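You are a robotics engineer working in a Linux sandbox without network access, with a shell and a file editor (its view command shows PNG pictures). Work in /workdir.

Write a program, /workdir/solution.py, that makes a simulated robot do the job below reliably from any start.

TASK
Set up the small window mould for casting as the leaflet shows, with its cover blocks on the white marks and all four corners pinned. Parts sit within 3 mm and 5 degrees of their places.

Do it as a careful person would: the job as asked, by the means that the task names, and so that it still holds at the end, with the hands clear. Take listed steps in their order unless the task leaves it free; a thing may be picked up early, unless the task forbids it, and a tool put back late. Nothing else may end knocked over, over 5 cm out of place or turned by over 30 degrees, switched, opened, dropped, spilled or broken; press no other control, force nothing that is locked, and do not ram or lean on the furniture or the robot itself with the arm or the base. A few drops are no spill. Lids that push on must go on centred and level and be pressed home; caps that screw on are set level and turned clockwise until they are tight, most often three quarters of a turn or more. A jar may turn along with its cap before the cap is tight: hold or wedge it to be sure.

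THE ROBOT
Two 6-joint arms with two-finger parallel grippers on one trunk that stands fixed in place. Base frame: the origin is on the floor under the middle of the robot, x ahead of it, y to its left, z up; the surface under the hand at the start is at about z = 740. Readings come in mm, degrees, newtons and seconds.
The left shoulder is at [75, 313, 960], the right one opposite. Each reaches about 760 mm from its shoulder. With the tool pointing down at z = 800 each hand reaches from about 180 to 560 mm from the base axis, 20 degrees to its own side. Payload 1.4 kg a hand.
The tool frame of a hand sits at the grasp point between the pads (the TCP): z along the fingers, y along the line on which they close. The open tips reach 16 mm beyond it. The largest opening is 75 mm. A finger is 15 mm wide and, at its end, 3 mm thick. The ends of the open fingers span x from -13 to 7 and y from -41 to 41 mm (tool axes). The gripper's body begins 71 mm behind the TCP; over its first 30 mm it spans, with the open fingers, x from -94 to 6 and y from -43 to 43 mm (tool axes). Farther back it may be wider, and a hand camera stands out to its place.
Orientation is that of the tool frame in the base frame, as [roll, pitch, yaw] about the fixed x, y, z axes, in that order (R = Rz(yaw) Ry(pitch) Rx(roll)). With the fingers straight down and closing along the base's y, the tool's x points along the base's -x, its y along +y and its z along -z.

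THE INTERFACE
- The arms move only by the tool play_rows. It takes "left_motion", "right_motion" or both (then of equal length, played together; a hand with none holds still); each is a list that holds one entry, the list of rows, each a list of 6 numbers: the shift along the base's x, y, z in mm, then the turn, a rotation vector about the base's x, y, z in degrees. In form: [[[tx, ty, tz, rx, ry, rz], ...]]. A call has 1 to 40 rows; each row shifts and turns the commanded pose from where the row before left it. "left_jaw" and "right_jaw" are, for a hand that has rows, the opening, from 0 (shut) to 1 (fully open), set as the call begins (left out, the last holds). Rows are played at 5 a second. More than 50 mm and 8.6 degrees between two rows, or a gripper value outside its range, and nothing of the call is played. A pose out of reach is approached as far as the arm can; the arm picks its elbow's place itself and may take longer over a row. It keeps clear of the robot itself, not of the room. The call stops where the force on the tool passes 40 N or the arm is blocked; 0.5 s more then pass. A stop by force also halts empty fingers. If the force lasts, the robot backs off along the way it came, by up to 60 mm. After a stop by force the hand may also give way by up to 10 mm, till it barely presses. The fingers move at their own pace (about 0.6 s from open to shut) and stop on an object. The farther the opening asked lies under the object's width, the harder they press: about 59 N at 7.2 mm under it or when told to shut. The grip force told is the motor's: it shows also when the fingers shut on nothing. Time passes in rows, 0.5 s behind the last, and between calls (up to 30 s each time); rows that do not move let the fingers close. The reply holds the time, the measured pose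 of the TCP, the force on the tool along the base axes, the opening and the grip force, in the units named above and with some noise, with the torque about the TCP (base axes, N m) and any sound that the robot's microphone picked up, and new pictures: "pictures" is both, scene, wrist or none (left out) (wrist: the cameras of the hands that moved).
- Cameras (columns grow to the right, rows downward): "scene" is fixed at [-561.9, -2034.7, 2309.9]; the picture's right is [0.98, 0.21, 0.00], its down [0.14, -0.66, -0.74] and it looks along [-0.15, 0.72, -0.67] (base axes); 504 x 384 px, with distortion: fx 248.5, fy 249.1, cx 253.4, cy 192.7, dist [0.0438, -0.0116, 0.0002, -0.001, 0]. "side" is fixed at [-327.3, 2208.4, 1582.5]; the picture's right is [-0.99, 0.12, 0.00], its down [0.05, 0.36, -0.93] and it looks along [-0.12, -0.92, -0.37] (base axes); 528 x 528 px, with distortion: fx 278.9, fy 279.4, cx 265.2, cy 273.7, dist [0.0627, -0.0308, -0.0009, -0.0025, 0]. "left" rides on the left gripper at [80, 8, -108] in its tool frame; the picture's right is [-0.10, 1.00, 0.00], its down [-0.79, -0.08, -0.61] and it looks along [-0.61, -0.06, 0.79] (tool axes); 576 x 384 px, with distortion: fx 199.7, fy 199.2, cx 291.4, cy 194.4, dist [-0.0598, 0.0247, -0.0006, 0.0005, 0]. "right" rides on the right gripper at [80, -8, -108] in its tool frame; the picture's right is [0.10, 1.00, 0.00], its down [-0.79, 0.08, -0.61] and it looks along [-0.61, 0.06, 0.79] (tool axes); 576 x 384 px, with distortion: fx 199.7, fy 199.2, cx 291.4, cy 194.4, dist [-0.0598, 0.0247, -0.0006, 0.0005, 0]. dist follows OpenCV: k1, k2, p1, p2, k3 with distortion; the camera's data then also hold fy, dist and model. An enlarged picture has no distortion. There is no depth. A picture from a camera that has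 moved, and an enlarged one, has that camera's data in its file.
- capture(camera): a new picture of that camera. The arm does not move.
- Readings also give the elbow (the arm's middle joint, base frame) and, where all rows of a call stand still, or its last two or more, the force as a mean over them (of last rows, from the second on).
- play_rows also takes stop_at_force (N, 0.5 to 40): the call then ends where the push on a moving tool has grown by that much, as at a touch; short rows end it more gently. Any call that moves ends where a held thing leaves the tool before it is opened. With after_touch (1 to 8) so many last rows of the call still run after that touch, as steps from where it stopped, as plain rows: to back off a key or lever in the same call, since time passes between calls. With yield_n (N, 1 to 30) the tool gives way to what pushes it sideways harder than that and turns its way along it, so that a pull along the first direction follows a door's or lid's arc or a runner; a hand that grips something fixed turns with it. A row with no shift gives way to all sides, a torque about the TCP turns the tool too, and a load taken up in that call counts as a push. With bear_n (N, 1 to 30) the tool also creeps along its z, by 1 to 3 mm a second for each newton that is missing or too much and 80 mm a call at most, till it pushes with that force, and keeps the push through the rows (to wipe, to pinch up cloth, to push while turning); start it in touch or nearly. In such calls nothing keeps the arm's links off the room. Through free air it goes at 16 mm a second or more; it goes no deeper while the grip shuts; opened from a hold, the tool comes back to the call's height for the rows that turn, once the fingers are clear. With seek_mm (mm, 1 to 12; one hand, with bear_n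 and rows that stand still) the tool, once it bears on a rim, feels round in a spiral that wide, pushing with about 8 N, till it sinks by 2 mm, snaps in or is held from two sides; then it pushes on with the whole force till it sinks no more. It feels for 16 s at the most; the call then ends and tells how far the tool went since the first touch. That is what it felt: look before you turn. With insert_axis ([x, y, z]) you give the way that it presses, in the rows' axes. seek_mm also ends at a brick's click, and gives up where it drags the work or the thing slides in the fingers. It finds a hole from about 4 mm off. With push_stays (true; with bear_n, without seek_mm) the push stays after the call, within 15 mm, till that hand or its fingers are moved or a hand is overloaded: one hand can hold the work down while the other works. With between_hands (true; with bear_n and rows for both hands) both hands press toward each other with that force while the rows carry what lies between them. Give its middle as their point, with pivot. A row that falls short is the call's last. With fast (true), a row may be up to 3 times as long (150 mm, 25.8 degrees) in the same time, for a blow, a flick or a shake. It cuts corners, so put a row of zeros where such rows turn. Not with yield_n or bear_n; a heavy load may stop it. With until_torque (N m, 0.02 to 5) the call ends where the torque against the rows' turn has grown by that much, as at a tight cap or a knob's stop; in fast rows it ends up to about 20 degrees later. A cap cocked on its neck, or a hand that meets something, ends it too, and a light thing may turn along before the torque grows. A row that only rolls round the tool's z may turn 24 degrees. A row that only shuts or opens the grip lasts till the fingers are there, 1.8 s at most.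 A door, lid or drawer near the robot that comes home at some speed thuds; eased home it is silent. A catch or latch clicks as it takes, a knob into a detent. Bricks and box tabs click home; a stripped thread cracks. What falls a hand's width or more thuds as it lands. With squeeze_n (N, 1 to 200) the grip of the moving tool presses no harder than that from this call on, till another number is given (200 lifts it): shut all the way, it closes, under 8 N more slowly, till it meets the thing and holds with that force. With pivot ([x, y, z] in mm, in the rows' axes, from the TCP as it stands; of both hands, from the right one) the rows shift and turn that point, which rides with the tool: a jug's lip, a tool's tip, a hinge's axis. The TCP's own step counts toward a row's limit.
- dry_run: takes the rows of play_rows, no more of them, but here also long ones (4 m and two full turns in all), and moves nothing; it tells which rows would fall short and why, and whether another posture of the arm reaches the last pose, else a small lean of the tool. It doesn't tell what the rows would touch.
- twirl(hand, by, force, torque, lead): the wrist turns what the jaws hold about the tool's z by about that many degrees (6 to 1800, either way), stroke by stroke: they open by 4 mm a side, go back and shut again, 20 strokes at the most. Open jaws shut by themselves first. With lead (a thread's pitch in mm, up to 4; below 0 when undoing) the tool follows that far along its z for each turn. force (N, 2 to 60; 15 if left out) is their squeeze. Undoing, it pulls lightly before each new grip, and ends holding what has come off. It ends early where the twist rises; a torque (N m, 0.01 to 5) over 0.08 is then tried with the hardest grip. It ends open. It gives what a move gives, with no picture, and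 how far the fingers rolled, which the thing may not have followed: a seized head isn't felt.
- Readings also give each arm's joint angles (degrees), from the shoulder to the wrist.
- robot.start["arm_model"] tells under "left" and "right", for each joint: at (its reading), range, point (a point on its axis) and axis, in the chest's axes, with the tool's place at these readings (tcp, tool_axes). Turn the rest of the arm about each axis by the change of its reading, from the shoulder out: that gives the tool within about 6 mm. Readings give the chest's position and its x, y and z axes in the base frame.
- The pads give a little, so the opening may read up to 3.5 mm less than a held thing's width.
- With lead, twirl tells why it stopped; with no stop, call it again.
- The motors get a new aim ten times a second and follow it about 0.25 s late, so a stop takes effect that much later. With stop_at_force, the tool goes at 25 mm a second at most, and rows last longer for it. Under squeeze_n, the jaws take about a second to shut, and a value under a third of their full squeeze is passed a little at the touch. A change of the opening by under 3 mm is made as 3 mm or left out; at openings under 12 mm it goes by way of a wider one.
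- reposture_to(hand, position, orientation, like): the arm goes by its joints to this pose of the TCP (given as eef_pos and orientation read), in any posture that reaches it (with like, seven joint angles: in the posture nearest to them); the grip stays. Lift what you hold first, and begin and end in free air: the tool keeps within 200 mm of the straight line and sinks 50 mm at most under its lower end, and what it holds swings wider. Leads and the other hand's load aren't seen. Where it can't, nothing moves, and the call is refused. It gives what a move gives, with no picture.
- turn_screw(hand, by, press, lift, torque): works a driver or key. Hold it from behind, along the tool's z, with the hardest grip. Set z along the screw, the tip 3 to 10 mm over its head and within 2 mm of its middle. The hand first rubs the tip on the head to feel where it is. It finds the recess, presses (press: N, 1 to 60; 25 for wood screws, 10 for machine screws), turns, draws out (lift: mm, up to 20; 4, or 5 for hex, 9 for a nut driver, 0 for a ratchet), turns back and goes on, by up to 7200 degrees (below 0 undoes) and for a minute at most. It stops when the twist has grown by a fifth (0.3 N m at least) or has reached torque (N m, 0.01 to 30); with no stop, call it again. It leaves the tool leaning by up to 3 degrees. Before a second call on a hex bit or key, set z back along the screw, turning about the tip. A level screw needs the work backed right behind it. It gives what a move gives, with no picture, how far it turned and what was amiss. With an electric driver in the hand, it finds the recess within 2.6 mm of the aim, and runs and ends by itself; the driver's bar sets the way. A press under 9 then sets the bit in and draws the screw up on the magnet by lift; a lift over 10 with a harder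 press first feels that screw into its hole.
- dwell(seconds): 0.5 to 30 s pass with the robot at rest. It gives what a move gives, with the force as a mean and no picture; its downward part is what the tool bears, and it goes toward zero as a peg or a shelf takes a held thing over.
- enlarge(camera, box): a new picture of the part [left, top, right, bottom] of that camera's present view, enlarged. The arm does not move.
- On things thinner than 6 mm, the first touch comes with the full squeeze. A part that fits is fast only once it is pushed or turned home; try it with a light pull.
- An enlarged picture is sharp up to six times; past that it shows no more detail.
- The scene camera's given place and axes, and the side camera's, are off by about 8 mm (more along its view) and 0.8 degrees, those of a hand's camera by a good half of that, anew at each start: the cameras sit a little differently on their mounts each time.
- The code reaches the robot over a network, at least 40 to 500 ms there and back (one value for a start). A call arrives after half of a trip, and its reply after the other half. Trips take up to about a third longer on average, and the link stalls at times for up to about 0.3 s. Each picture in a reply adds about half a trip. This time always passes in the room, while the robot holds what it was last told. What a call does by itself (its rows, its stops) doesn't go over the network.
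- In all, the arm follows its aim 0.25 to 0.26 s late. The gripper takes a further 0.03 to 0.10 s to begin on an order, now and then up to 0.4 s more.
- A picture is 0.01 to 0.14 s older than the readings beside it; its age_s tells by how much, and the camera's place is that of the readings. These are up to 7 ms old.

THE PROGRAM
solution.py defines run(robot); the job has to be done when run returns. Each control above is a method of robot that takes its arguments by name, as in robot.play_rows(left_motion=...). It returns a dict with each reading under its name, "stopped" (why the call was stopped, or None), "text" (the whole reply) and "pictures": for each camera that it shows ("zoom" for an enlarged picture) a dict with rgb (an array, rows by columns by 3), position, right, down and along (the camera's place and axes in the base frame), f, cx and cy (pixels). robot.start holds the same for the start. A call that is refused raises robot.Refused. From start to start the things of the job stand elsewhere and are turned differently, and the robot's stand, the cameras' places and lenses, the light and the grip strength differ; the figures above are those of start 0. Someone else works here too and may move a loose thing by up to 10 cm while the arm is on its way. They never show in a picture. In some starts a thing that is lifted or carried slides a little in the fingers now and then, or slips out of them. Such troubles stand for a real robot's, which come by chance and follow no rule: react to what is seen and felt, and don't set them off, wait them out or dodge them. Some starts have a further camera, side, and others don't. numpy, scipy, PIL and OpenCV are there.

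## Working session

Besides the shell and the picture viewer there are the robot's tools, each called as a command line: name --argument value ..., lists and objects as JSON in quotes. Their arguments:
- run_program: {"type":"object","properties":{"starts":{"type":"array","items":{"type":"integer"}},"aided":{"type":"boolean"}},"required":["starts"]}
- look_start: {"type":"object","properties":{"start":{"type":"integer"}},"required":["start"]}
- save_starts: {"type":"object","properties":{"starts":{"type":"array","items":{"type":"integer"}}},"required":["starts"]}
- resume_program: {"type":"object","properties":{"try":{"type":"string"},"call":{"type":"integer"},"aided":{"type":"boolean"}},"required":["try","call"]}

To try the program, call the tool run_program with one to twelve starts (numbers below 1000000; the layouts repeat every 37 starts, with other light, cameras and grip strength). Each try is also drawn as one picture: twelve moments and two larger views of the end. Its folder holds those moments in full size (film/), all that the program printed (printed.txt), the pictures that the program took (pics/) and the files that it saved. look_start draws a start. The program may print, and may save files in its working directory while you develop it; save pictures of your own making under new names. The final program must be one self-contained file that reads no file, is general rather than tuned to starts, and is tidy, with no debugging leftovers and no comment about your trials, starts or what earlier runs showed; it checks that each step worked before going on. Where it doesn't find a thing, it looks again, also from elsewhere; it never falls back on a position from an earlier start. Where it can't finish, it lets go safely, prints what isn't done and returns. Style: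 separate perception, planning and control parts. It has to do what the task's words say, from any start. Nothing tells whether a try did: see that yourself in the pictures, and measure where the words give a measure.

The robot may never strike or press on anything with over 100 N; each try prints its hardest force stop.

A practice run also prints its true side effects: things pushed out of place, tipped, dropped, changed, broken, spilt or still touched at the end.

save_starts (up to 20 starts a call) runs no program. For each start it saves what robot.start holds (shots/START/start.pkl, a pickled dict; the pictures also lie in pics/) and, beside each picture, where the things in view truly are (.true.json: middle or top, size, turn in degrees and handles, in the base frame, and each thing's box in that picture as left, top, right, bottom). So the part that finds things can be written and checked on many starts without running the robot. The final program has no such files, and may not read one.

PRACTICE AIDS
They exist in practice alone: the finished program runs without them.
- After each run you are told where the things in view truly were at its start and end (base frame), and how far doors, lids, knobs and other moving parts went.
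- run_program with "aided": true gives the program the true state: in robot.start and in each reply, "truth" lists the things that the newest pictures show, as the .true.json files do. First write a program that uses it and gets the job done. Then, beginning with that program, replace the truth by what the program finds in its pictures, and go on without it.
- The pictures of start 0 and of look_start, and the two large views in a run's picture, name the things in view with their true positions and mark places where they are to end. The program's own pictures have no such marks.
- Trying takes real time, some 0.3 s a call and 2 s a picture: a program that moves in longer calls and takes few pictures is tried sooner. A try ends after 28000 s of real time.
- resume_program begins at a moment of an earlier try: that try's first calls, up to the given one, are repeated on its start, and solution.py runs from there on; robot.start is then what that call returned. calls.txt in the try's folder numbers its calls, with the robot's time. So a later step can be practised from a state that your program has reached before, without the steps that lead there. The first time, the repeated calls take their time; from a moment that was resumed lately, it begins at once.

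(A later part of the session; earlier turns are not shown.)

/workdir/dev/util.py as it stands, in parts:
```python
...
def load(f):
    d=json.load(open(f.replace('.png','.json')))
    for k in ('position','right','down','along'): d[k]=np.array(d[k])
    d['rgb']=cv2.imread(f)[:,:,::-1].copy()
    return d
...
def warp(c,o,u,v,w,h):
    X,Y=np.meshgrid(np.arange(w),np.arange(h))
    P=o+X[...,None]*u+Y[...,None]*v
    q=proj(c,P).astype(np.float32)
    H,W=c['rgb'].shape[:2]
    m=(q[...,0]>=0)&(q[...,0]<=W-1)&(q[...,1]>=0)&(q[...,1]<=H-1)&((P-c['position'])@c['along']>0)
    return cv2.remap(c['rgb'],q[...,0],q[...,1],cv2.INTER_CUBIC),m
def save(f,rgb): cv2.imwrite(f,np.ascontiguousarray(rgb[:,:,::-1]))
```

View /workdir/pics/leaf.png

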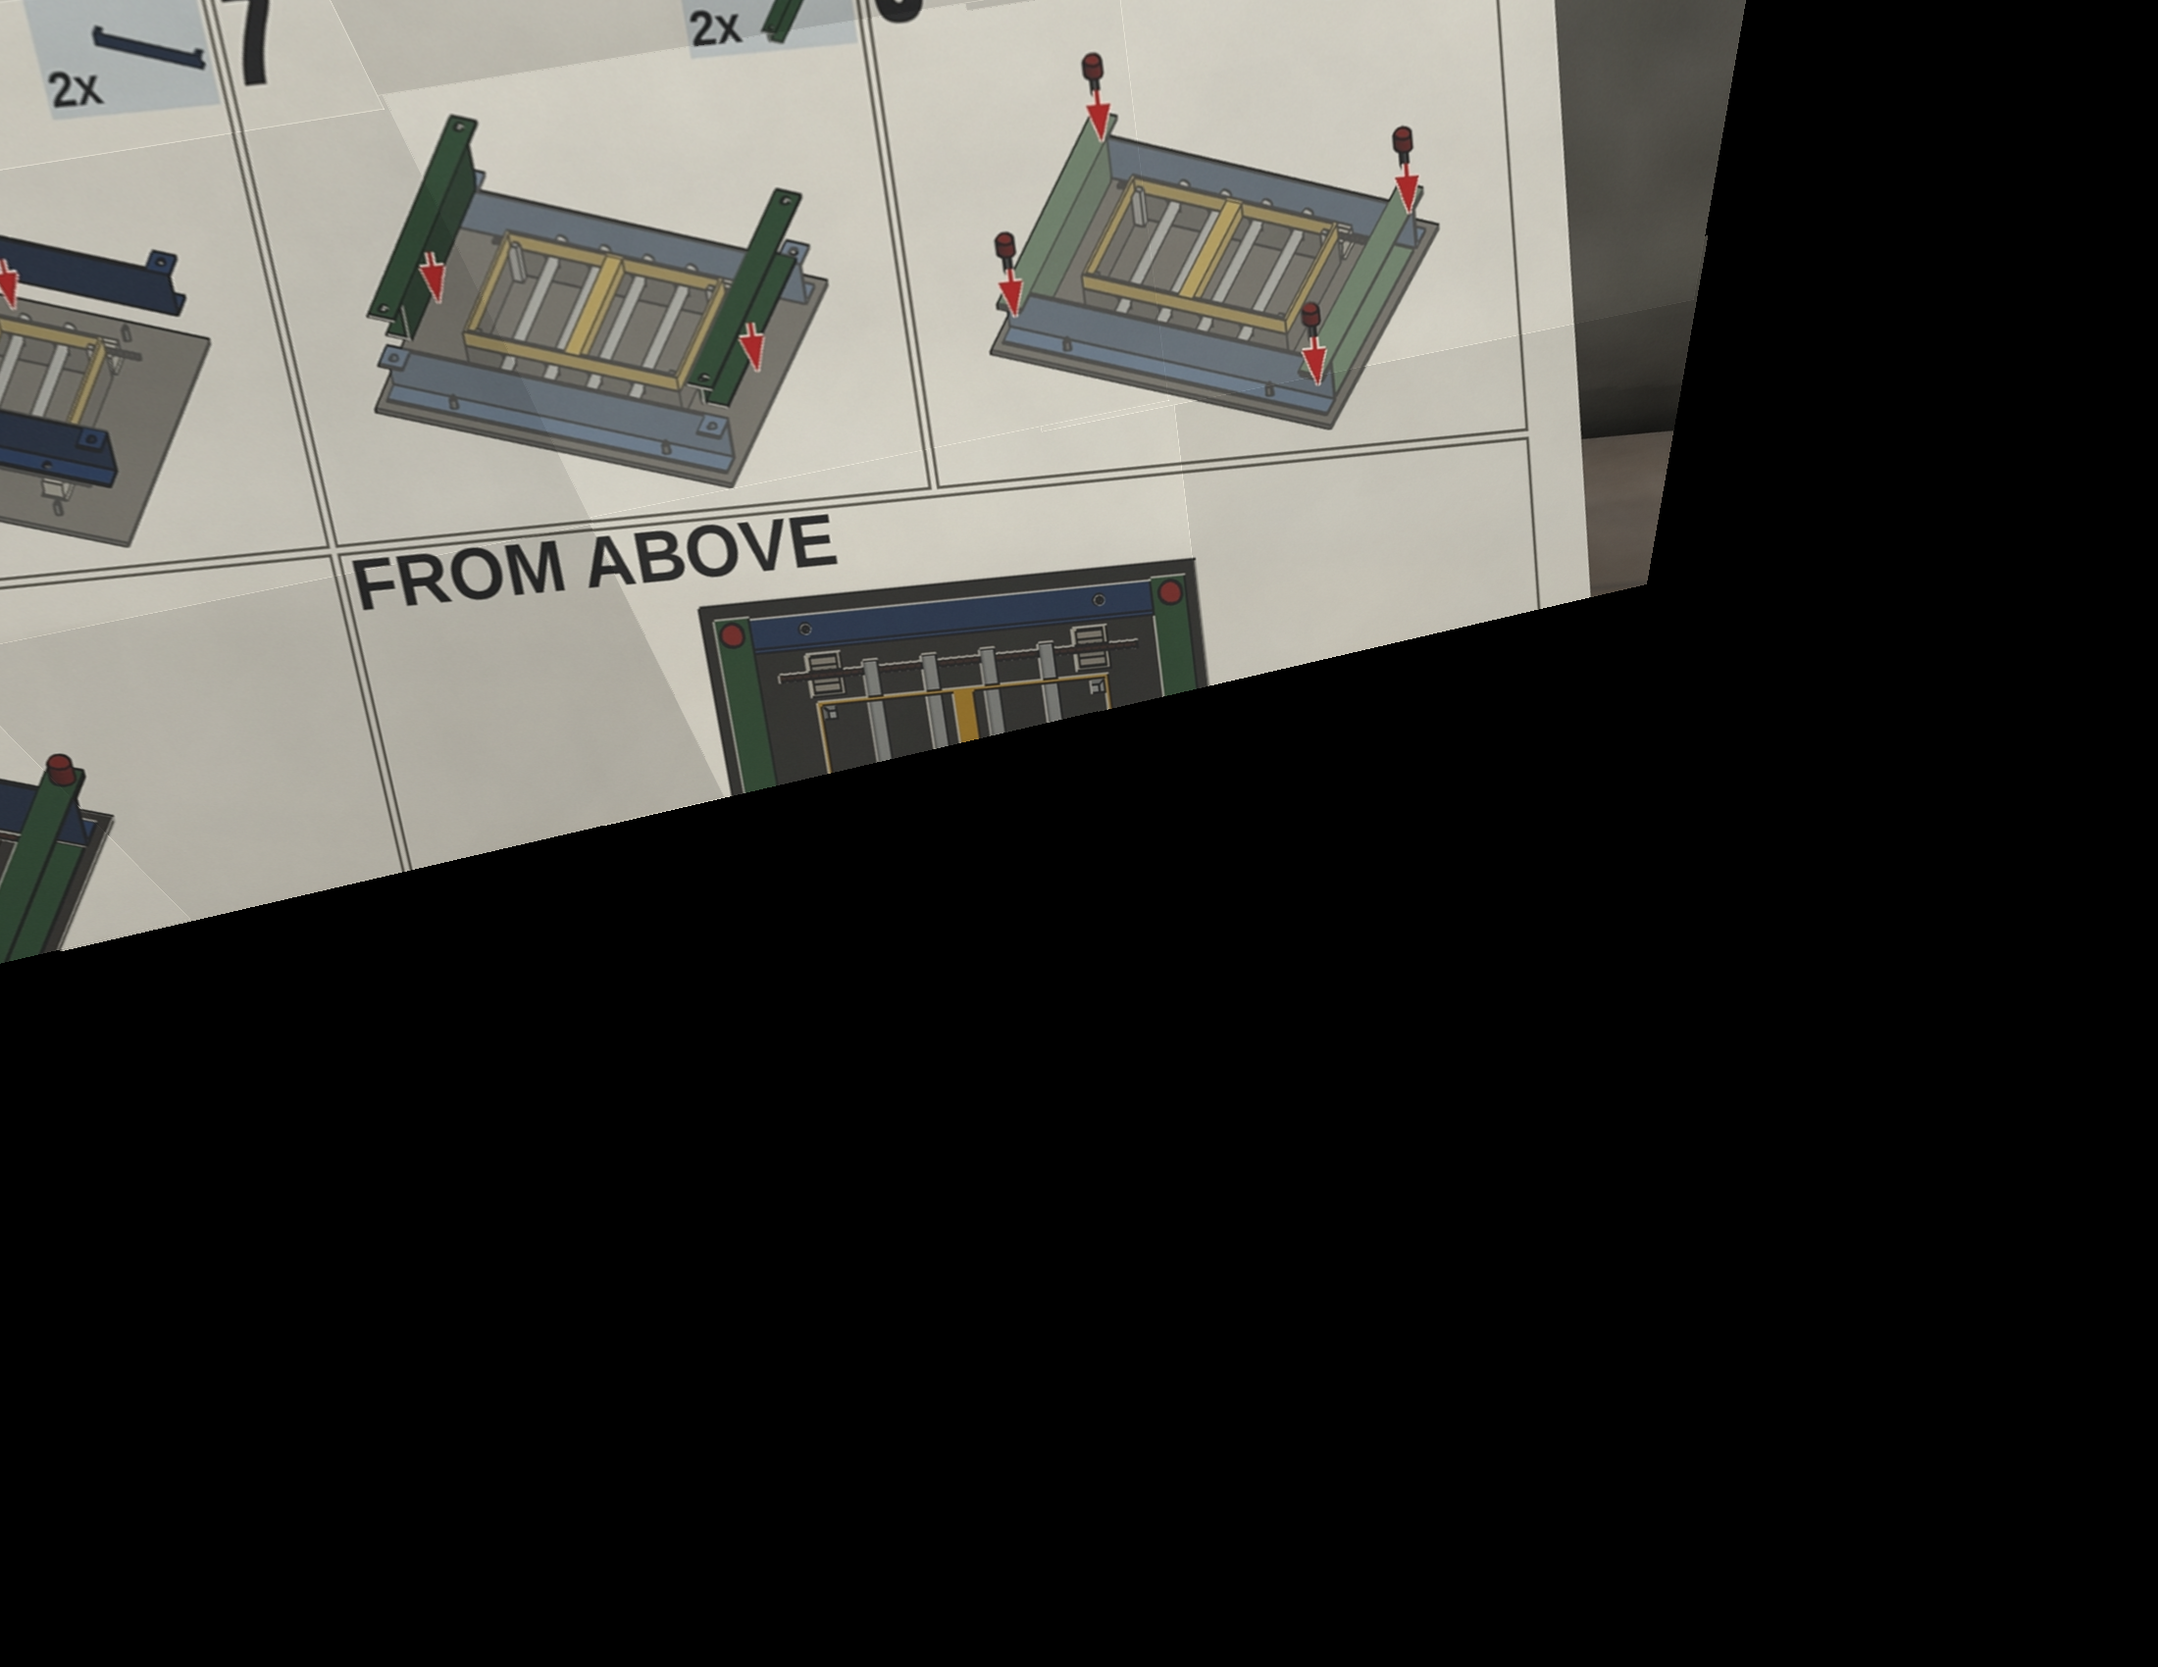

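```bash
cd /workdir; python3 -c "
import sys; sys.path.insert(0,'dev')
from util import *
fs=sorted(glob.glob('runs/005_start0/pics/*zoom.png'))
cs=[load(f) for f in fs]
c=cs[0]
n=np.array([np.sin(np.radians(60)),0,-np.cos(np.radians(60))])
o=c['position']+n*330
u=np.array([0,-1,0.]); v=np.cross(n,u)
W,H=2000,1300; s=0.2
o=o-u*s*W*0.7-v*s*H*0.95
acc=np.zeros((H,W,3),np.uint8)
for c in cs:
    im,m=warp(c,o,u*s,v*s,W,H); acc[m]=im[m]
save('pics/leaf.png',acc)
"
python3 -c "
import pickle,numpy as np
np.set_printoptions(precision=4,suppress=True,linewidth=150)
from scipy.spatial.transform import Rotation as Rot
for s in (0,1,7):
  d=pickle.load(open(f'shots/{s}/start.pkl','rb'))
  for h in ('left','right'):
    m=d['arm_model'][h]
    pts=np.array(m['point']);ax=np.array(m['axis']);tcp=np.array(m['tcp']);T=np.array(m['tool_axes']).T
    at=np.array(m['at'])
    # move to zero configuration
    for j in range(7):
        if np.linalg.norm(ax[j])<.5: continue
        R=Rot.from_rotvec(ax[j]/np.linalg.norm(ax[j])*np.radians(-at[j])).as_matrix()
        for k in range(j+1,7):
            pts[k]=pts[j]+R@(pts[k]-pts[j]); ax[k]=R@ax[k]
        tcp=pts[j]+R@(tcp-pts[j]); T=R@T
    print(s,h);print(np.c_[pts,ax]);print(tcp,T.ravel())
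"
```

```text
0 left
[[ 60.     300.     -40.9      0.       0.      -1.    ]
 [ 79.9809 299.9574  -0.      -0.0001   1.       0.    ]
 [ 79.9809 299.9574  -0.       0.       0.       0.    ]
 [ 79.9785 300.0325 264.0393  -0.0001   1.       0.    ]
 [ 19.9797 299.9876 509.0262  -0.0001   1.       0.    ]
 [-19.5707 299.9902 583.0374  -1.       0.      -0.0001]
 [ 20.0054 264.6961 583.0456   0.       1.0001  -0.0001]]
[ 64.0194 133.7149 583.0681] [ 1.     -0.0002 -0.      0.      0.0001 -1.0001  0.0002  1.0001  0.0001]
0 right
[[  60.     -300.      -40.9       0.        0.        1.    ]
 [  80.0249 -299.945     0.       -0.0001    1.        0.    ]
 [  80.0249 -299.945     0.        0.        0.        0.    ]
 [  80.0736 -299.9585  263.99     -0.0001    1.       -0.    ]
 [  20.1044 -299.9885  508.903    -0.0001    1.        0.    ]
 [ -19.4212 -300.0497  582.9249    1.        0.       -0.0002]
 [  20.1246 -264.7603  582.852     0.        1.       -0.    ]]
[  64.0346 -133.7246  582.8368] [ 1.     -0.0003  0.      0.     -0.      1.     -0.0003 -1.     -0.    ]
1 left
[[ 60.     300.     -40.9      0.       0.      -1.    ]
 [ 79.9699 299.9369   0.       0.       1.       0.    ]
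 [ 79.9699 299.9369   0.       0.       0.       0.    ]
 [ 79.9993 299.9684 263.9554   0.       1.      -0.    ]
 [ 19.9479 299.9853 508.9731   0.       1.      -0.    ]
 [-19.5172 299.9705 582.9145  -1.       0.      -0.0002]
 [ 19.9569 264.615  582.9135   0.       1.       0.    ]]
[ 63.9267 133.5953 582.9057] [ 1.     -0.0001 -0.      0.     -0.     -1.      0.0001  1.     -0.    ]
1 right
[[  60.     -300.      -40.9       0.        0.        1.    ]
 [  79.986  -299.9957    0.        0.        1.        0.    ]
 [  79.986  -299.9957    0.        0.        0.        0.    ]
 [  80.0159 -299.9288  263.9987    0.        1.        0.    ]
 [  20.0005 -299.9881  508.9515    0.        1.        0.    ]
 [ -19.5519 -299.9814  583.0068    1.       -0.       -0.0001]
 [  19.9617 -264.732   583.0323   -0.        1.       -0.    ]]
[  63.9039 -133.6758  582.9982] [ 1.     -0.0002 -0.      0.0001 -0.      1.     -0.0002 -1.     -0.    ]
7 left
[[ 60.     300.     -40.9      0.       0.      -1.    ]
 [ 79.9472 300.0087   0.       0.0001   1.       0.    ]
 [ 79.9472 300.0087   0.       0.       0.       0.    ]
 [ 79.9776 299.9521 263.9792   0.0001   1.       0.    ]
 [ 19.9809 299.963  509.073    0.0001   1.       0.    ]
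 [-19.4184 300.0237 583.0695  -1.       0.0001   0.    ]
 [ 20.0124 264.8126 583.0915   0.0001   1.      -0.    ]]
[ 64.0235 133.7793 583.0526] [ 1.      0.0001 -0.0001 -0.0001  0.     -1.     -0.0002  1.      0.    ]
7 right
[[  60.     -300.      -40.9       0.        0.        1.    ]
 [  79.992  -300.0297   -0.        0.0001    1.        0.    ]
 [  79.992  -300.0297   -0.        0.        0.        0.    ]
 [  80.0002 -299.956   264.0148    0.0001    1.        0.    ]
 [  20.0799 -300.014   509.0515    0.0001    1.       -0.    ]
 [ -19.3955 -300.0167  582.986     1.       -0.0001   -0.0001]
 [  20.133  -264.748   582.9393    0.0001    1.        0.0001]]
[  64.071  -133.6836  582.9416] [ 1.     -0.0001  0.0001 -0.0001  0.      1.     -0.0001 -1.      0.0001]
```

View /workdir/pics/leaf.png

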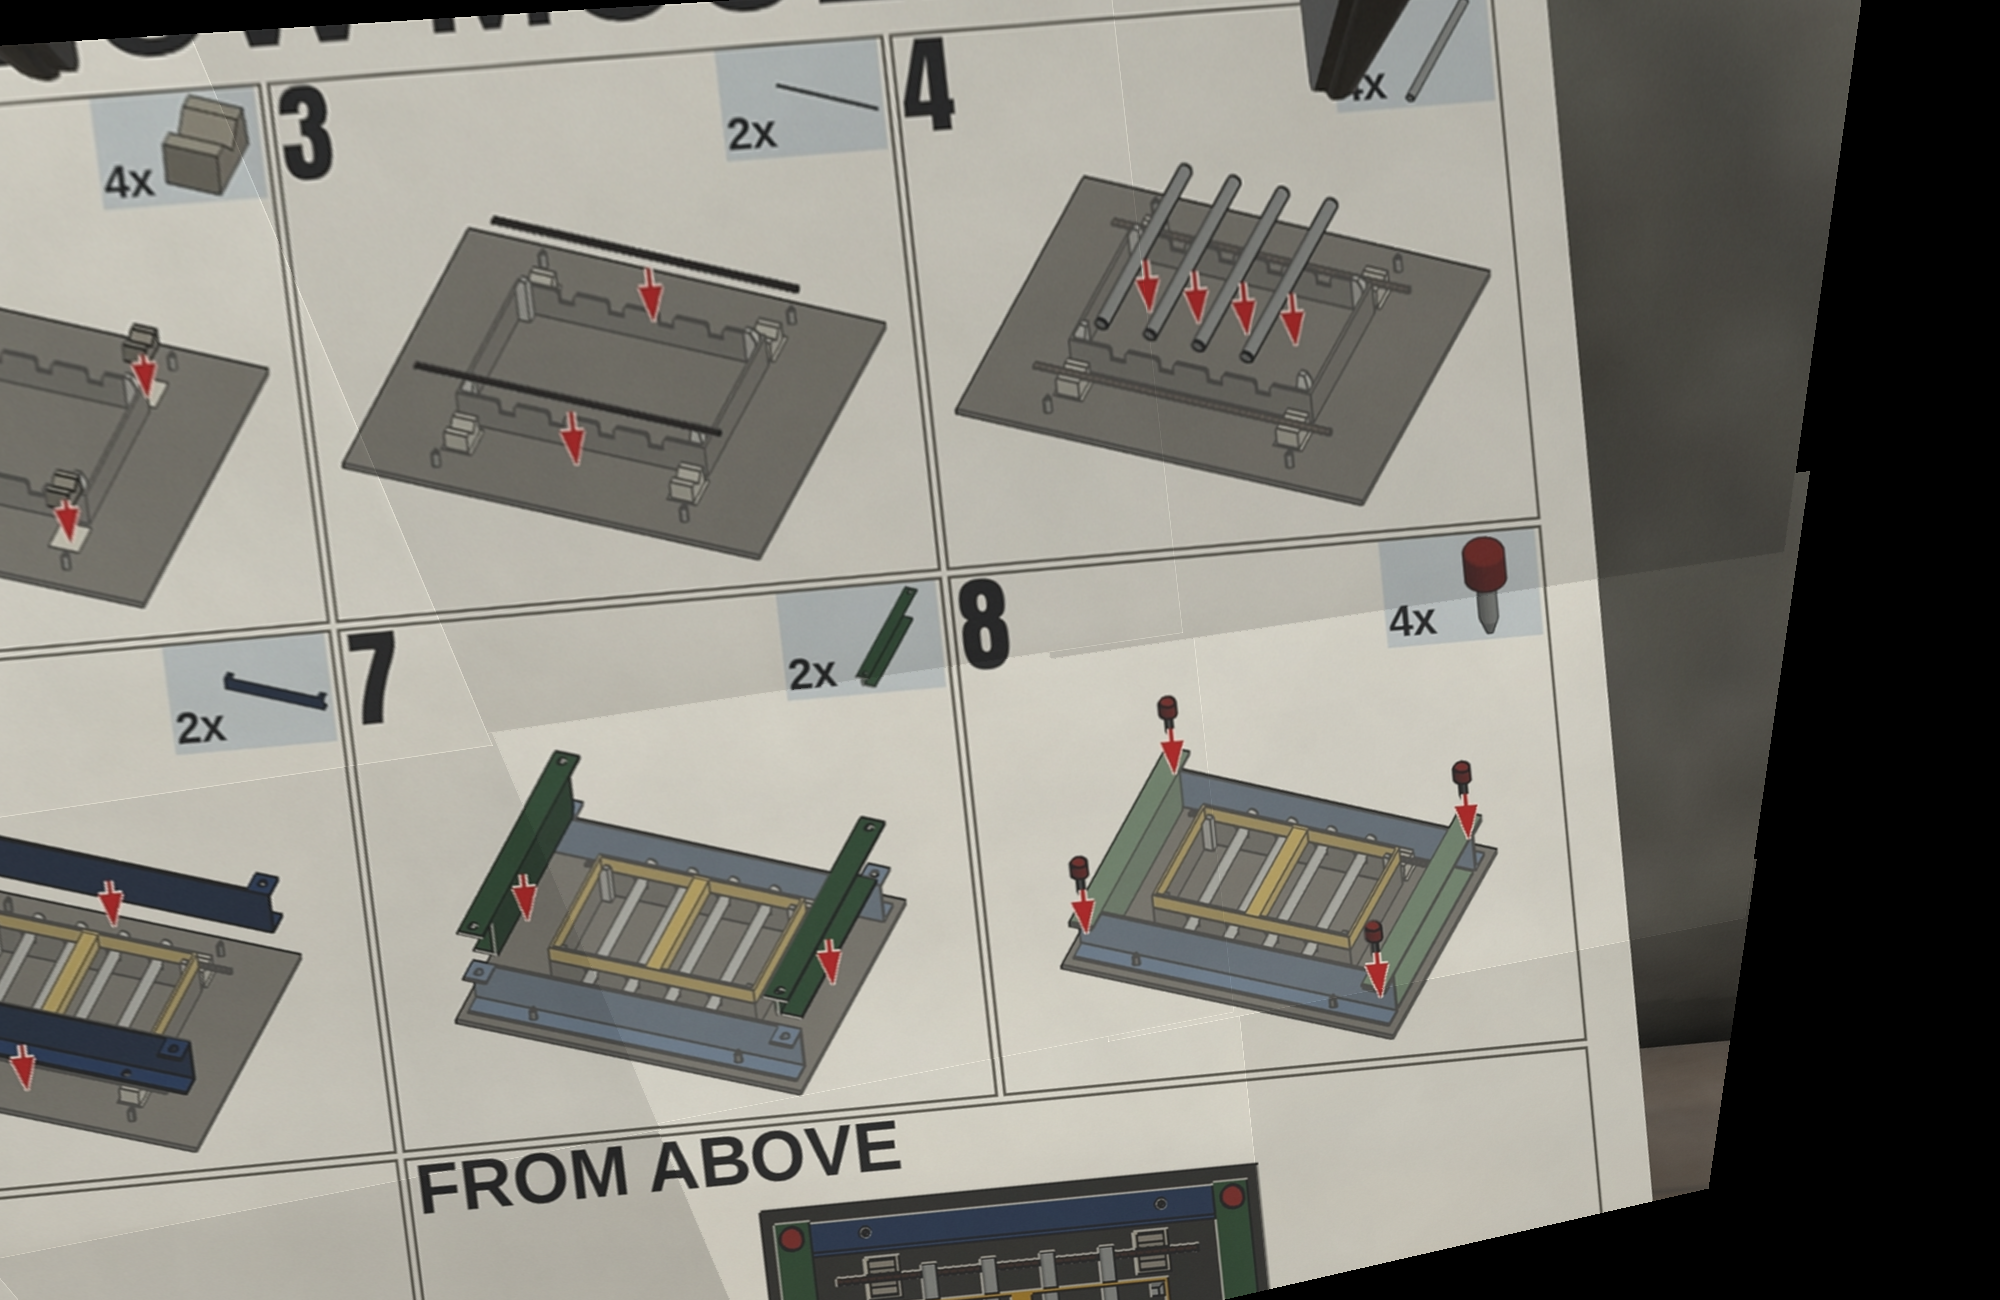

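```bash
cd /workdir; cat > dev/layouts.py <<'EOF'
import pickle,json,glob,numpy as np,cv2
W=380;H=300
def px(x,y): return (int(W/2-y*0.25),int(H-20-x*0.25))
tiles=[]
for s in range(37):
    seen={}
    for f in glob.glob(f'shots/{s}/pics/*.true.json'):
        for t in json.load(open(f))['things']:
            seen[(t['name'],tuple(t['centre']))]=t
    im=np.full((H,W,3),255,np.uint8)
    for sy in (300,-300):
        for r in (490,620,720): cv2.circle(im,px(60,sy),int(r*.25),(210,210,210),1)
    out=[]
    for t in seen.values():
        c=t['centre'];a=np.radians(t['yaw']);sx,sy,sz=t['size']
        col={'long':(255,0,0),'short mould':(0,150,0),'core':(0,200,255),'corner':(0,0,255),'cover':(90,90,90),'ribbed':(0,60,140),'short grille':(150,150,150)}
        col=[v for k,v in col.items() if t['name'].startswith(k)][0]
        u=np.array([np.cos(a),np.sin(a)]);v=np.array([-u[1],u[0]])
        P=[px(*(np.array(c[:2])+i*u*sx/2+j*v*sy/2)) for i,j in((1,1),(1,-1),(-1,-1),(-1,1))]
        cv2.fillPoly(im,[np.array(P)],col)
        sh=np.array([60,-300 if c[1]<0 else 300]); r=np.hypot(*(np.array(c[:2])-sh))
        if t['name'] in('cover block','corner pin','core frame') : out.append(f"{t['name'][:6]} {r:.0f}"+(f" t{t['tilt']}" if t['name']=='corner pin' or t['tilt'] else ''))
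        if 'wall' in t['name']: out.append(f"{t['name'][:1]}{t['yaw']:.0f}"+(f" t{t['tilt']}" if t['tilt'] else ''))
    print(s,len(seen),sorted(out))
    cv2.putText(im,str(s),(5,20),0,.6,(0,0,0));cv2.rectangle(im,(0,0),(W-1,H-1),(0,0,0))
    tiles.append(im)
tiles+=[tiles[0]*0]*3
cv2.imwrite('pics/lay.png',np.vstack([np.hstack(tiles[k*5:k*5+5]) for k in range(8)]))
EOF
python3 dev/layouts.py
```

```text
0 16 ['core f 597', 'corner 493 t91', 'cover  333', 'cover  419', 'cover  440', 'cover  456', 'l-4', 'l180', 's0', 's6']
1 16 ['core f 695', 'corner 561 t0', 'cover  345', 'cover  513', 'cover  623', 'cover  639', 'l-3', 'l176', 's-2', 's1']
2 16 ['core f 542', 'corner 358 t91', 'cover  313', 'cover  337', 'cover  417', 'cover  505', 'l-4', 'l0', 's-3', 's3']
3 16 ['core f 682', 'corner 667 t91', 'cover  402', 'cover  484', 'cover  505', 'cover  571', 'l179', 'l18', 's2', 's6']
4 16 ['core f 688', 'corner 665 t91', 'cover  461', 'cover  505', 'cover  521', 'cover  544', 'l179', 'l3', 's0', 's1']
5 16 ['core f 614', 'corner 424 t91', 'cover  477', 'cover  531', 'cover  559', 'cover  733', 'l0', 'l5', 's-1', 's0']
6 16 ['core f 576', 'corner 601 t91', 'cover  403', 'cover  418', 'cover  549', 'cover  588', 'l-10', 'l4', 's1', 's6']
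7 16 ['core f 608', 'corner 605 t91', 'cover  369', 'cover  449', 'cover  456', 'cover  474', 'l-4', 'l0', 's-7', 's0']
8 16 ['core f 643', 'corner 531 t91', 'corner 577 t91', 'cover  331', 'cover  486', 'cover  542', 'l-4', 'l1', 's-2', 's2']
9 16 ['core f 660', 'corner 592 t91', 'cover  448', 'cover  555', 'cover  568', 'cover  611', 'l16', 'l2', 's1', 's2']
10 16 ['core f 647', 'corner 524 t91', 'cover  493', 'cover  500', 'cover  556', 'cover  595', 'l0', 'l4', 's0', 's6']
11 16 ['core f 609', 'corner 503 t91', 'cover  480', 'cover  483', 'cover  633', 'cover  694', 'l0', 'l0', 's0', 's3']
12 16 ['core f 591', 'corner 573 t91', 'cover  392', 'cover  447', 'cover  490', 'cover  507', 'l-3', 'l2', 's-2', 's-5']
13 16 ['core f 631', 'corner 534 t91', 'cover  451', 'cover  469', 'cover  483', 'cover  514', 'l0', 'l180', 's176', 's3']
14 16 ['core f 609', 'corner 574 t91', 'cover  440', 'cover  481', 'cover  508', 'cover  527', 'l-9', 'l0', 's-1', 's1']
15 16 ['core f 681', 'corner 718 t91', 'cover  533', 'cover  625', 'cover  663', 'cover  707', 'l-3', 'l1', 's-1', 's-7']
16 16 ['core f 736', 'corner 677 t91', 'corner 749 t91', 'cover  475', 'cover  595', 'cover  638', 'l0', 'l178', 's-1', 's-4']
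17 16 ['core f 609', 'corner 525 t91', 'cover  475', 'cover  527', 'cover  540', 'cover  576', 'l-11', 'l0', 's-5', 's4']
18 16 ['core f 593', 'corner 606 t91', 'cover  274', 'cover  333', 'cover  452', 'cover  580', 'l-11', 'l8', 's-174', 's0']
19 16 ['core f 656', 'corner 599 t91', 'cover  306', 'cover  472', 'cover  523', 'cover  634', 'l-1', 'l-178', 's-1', 's-3']
20 16 ['core f 560', 'corner 430 t91', 'corner 635 t91', 'cover  472', 'cover  480', 'cover  667', 'l-2', 'l0', 's1', 's6']
21 16 ['core f 566', 'corner 539 t91', 'cover  496', 'cover  508', 'cover  587', 'cover  639', 'l-2', 'l-6', 's1', 's1']
22 16 ['core f 548', 'corner 576 t91', 'cover  362', 'cover  468', 'cover  533', 'cover  560', 'l0', 'l2', 's-4', 's1']
23 16 ['core f 546', 'corner 490 t91', 'cover  261', 'cover  421', 'cover  558', 'cover  626', 'l-17', 'l0', 's5', 's5']
24 16 ['core f 600', 'corner 471 t91', 'cover  503', 'cover  550', 'cover  630', 'cover  678', 'l-18', 'l0', 's-1', 's-4']
25 16 ['core f 620', 'corner 673 t91', 'cover  465', 'cover  492', 'cover  561', 'cover  565', 'l0', 'l14', 's0', 's6']
26 16 ['core f 590', 'corner 564 t91', 'cover  329', 'cover  483', 'cover  497', 'cover  520', 'l-1', 'l3', 's-2', 's-4']
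27 16 ['core f 625', 'corner 635 t91', 'cover  344', 'cover  407', 'cover  522', 'cover  621', 'l4', 'l6', 's-3', 's0']
28 16 ['core f 657', 'corner 567 t91', 'cover  372', 'cover  494', 'cover  552', 'cover  628', 'l-4', 'l0', 's-1', 's-4']
29 16 ['core f 707', 'corner 668 t91', 'cover  479', 'cover  488', 'cover  604', 'cover  608', 'l1', 'l29', 's-1', 's0']
30 16 ['core f 565', 'corner 472 t91', 'cover  394', 'cover  441', 'cover  513', 'cover  534', 'l0', 'l41', 's-3', 's4']
31 16 ['core f 554', 'corner 609 t91', 'cover  355', 'cover  446', 'cover  548', 'cover  581', 'l-2', 'l176', 's-2', 's-2']
32 16 ['core f 712', 'corner 594 t91', 'cover  420', 'cover  612', 'cover  641', 'cover  668', 'l-176', 'l2', 's2', 's4']
33 16 ['core f 573', 'corner 431 t91', 'cover  401', 'cover  409', 'cover  469', 'cover  512', 'l-12', 'l0', 's0', 's1']
34 16 ['core f 673', 'corner 604 t91', 'cover  509', 'cover  553', 'cover  557', 'cover  663', 'l-2', 'l1', 's-3', 's5']
35 16 ['core f 598', 'corner 571 t91', 'cover  416', 'cover  421', 'cover  468', 'cover  615', 'l-3', 'l0', 's-3', 's-5']
36 16 ['core f 562', 'corner 482 t91', 'cover  447', 'cover  453', 'cover  523', 'cover  554', 'l-2', 'l-4', 's1', 's3']
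```

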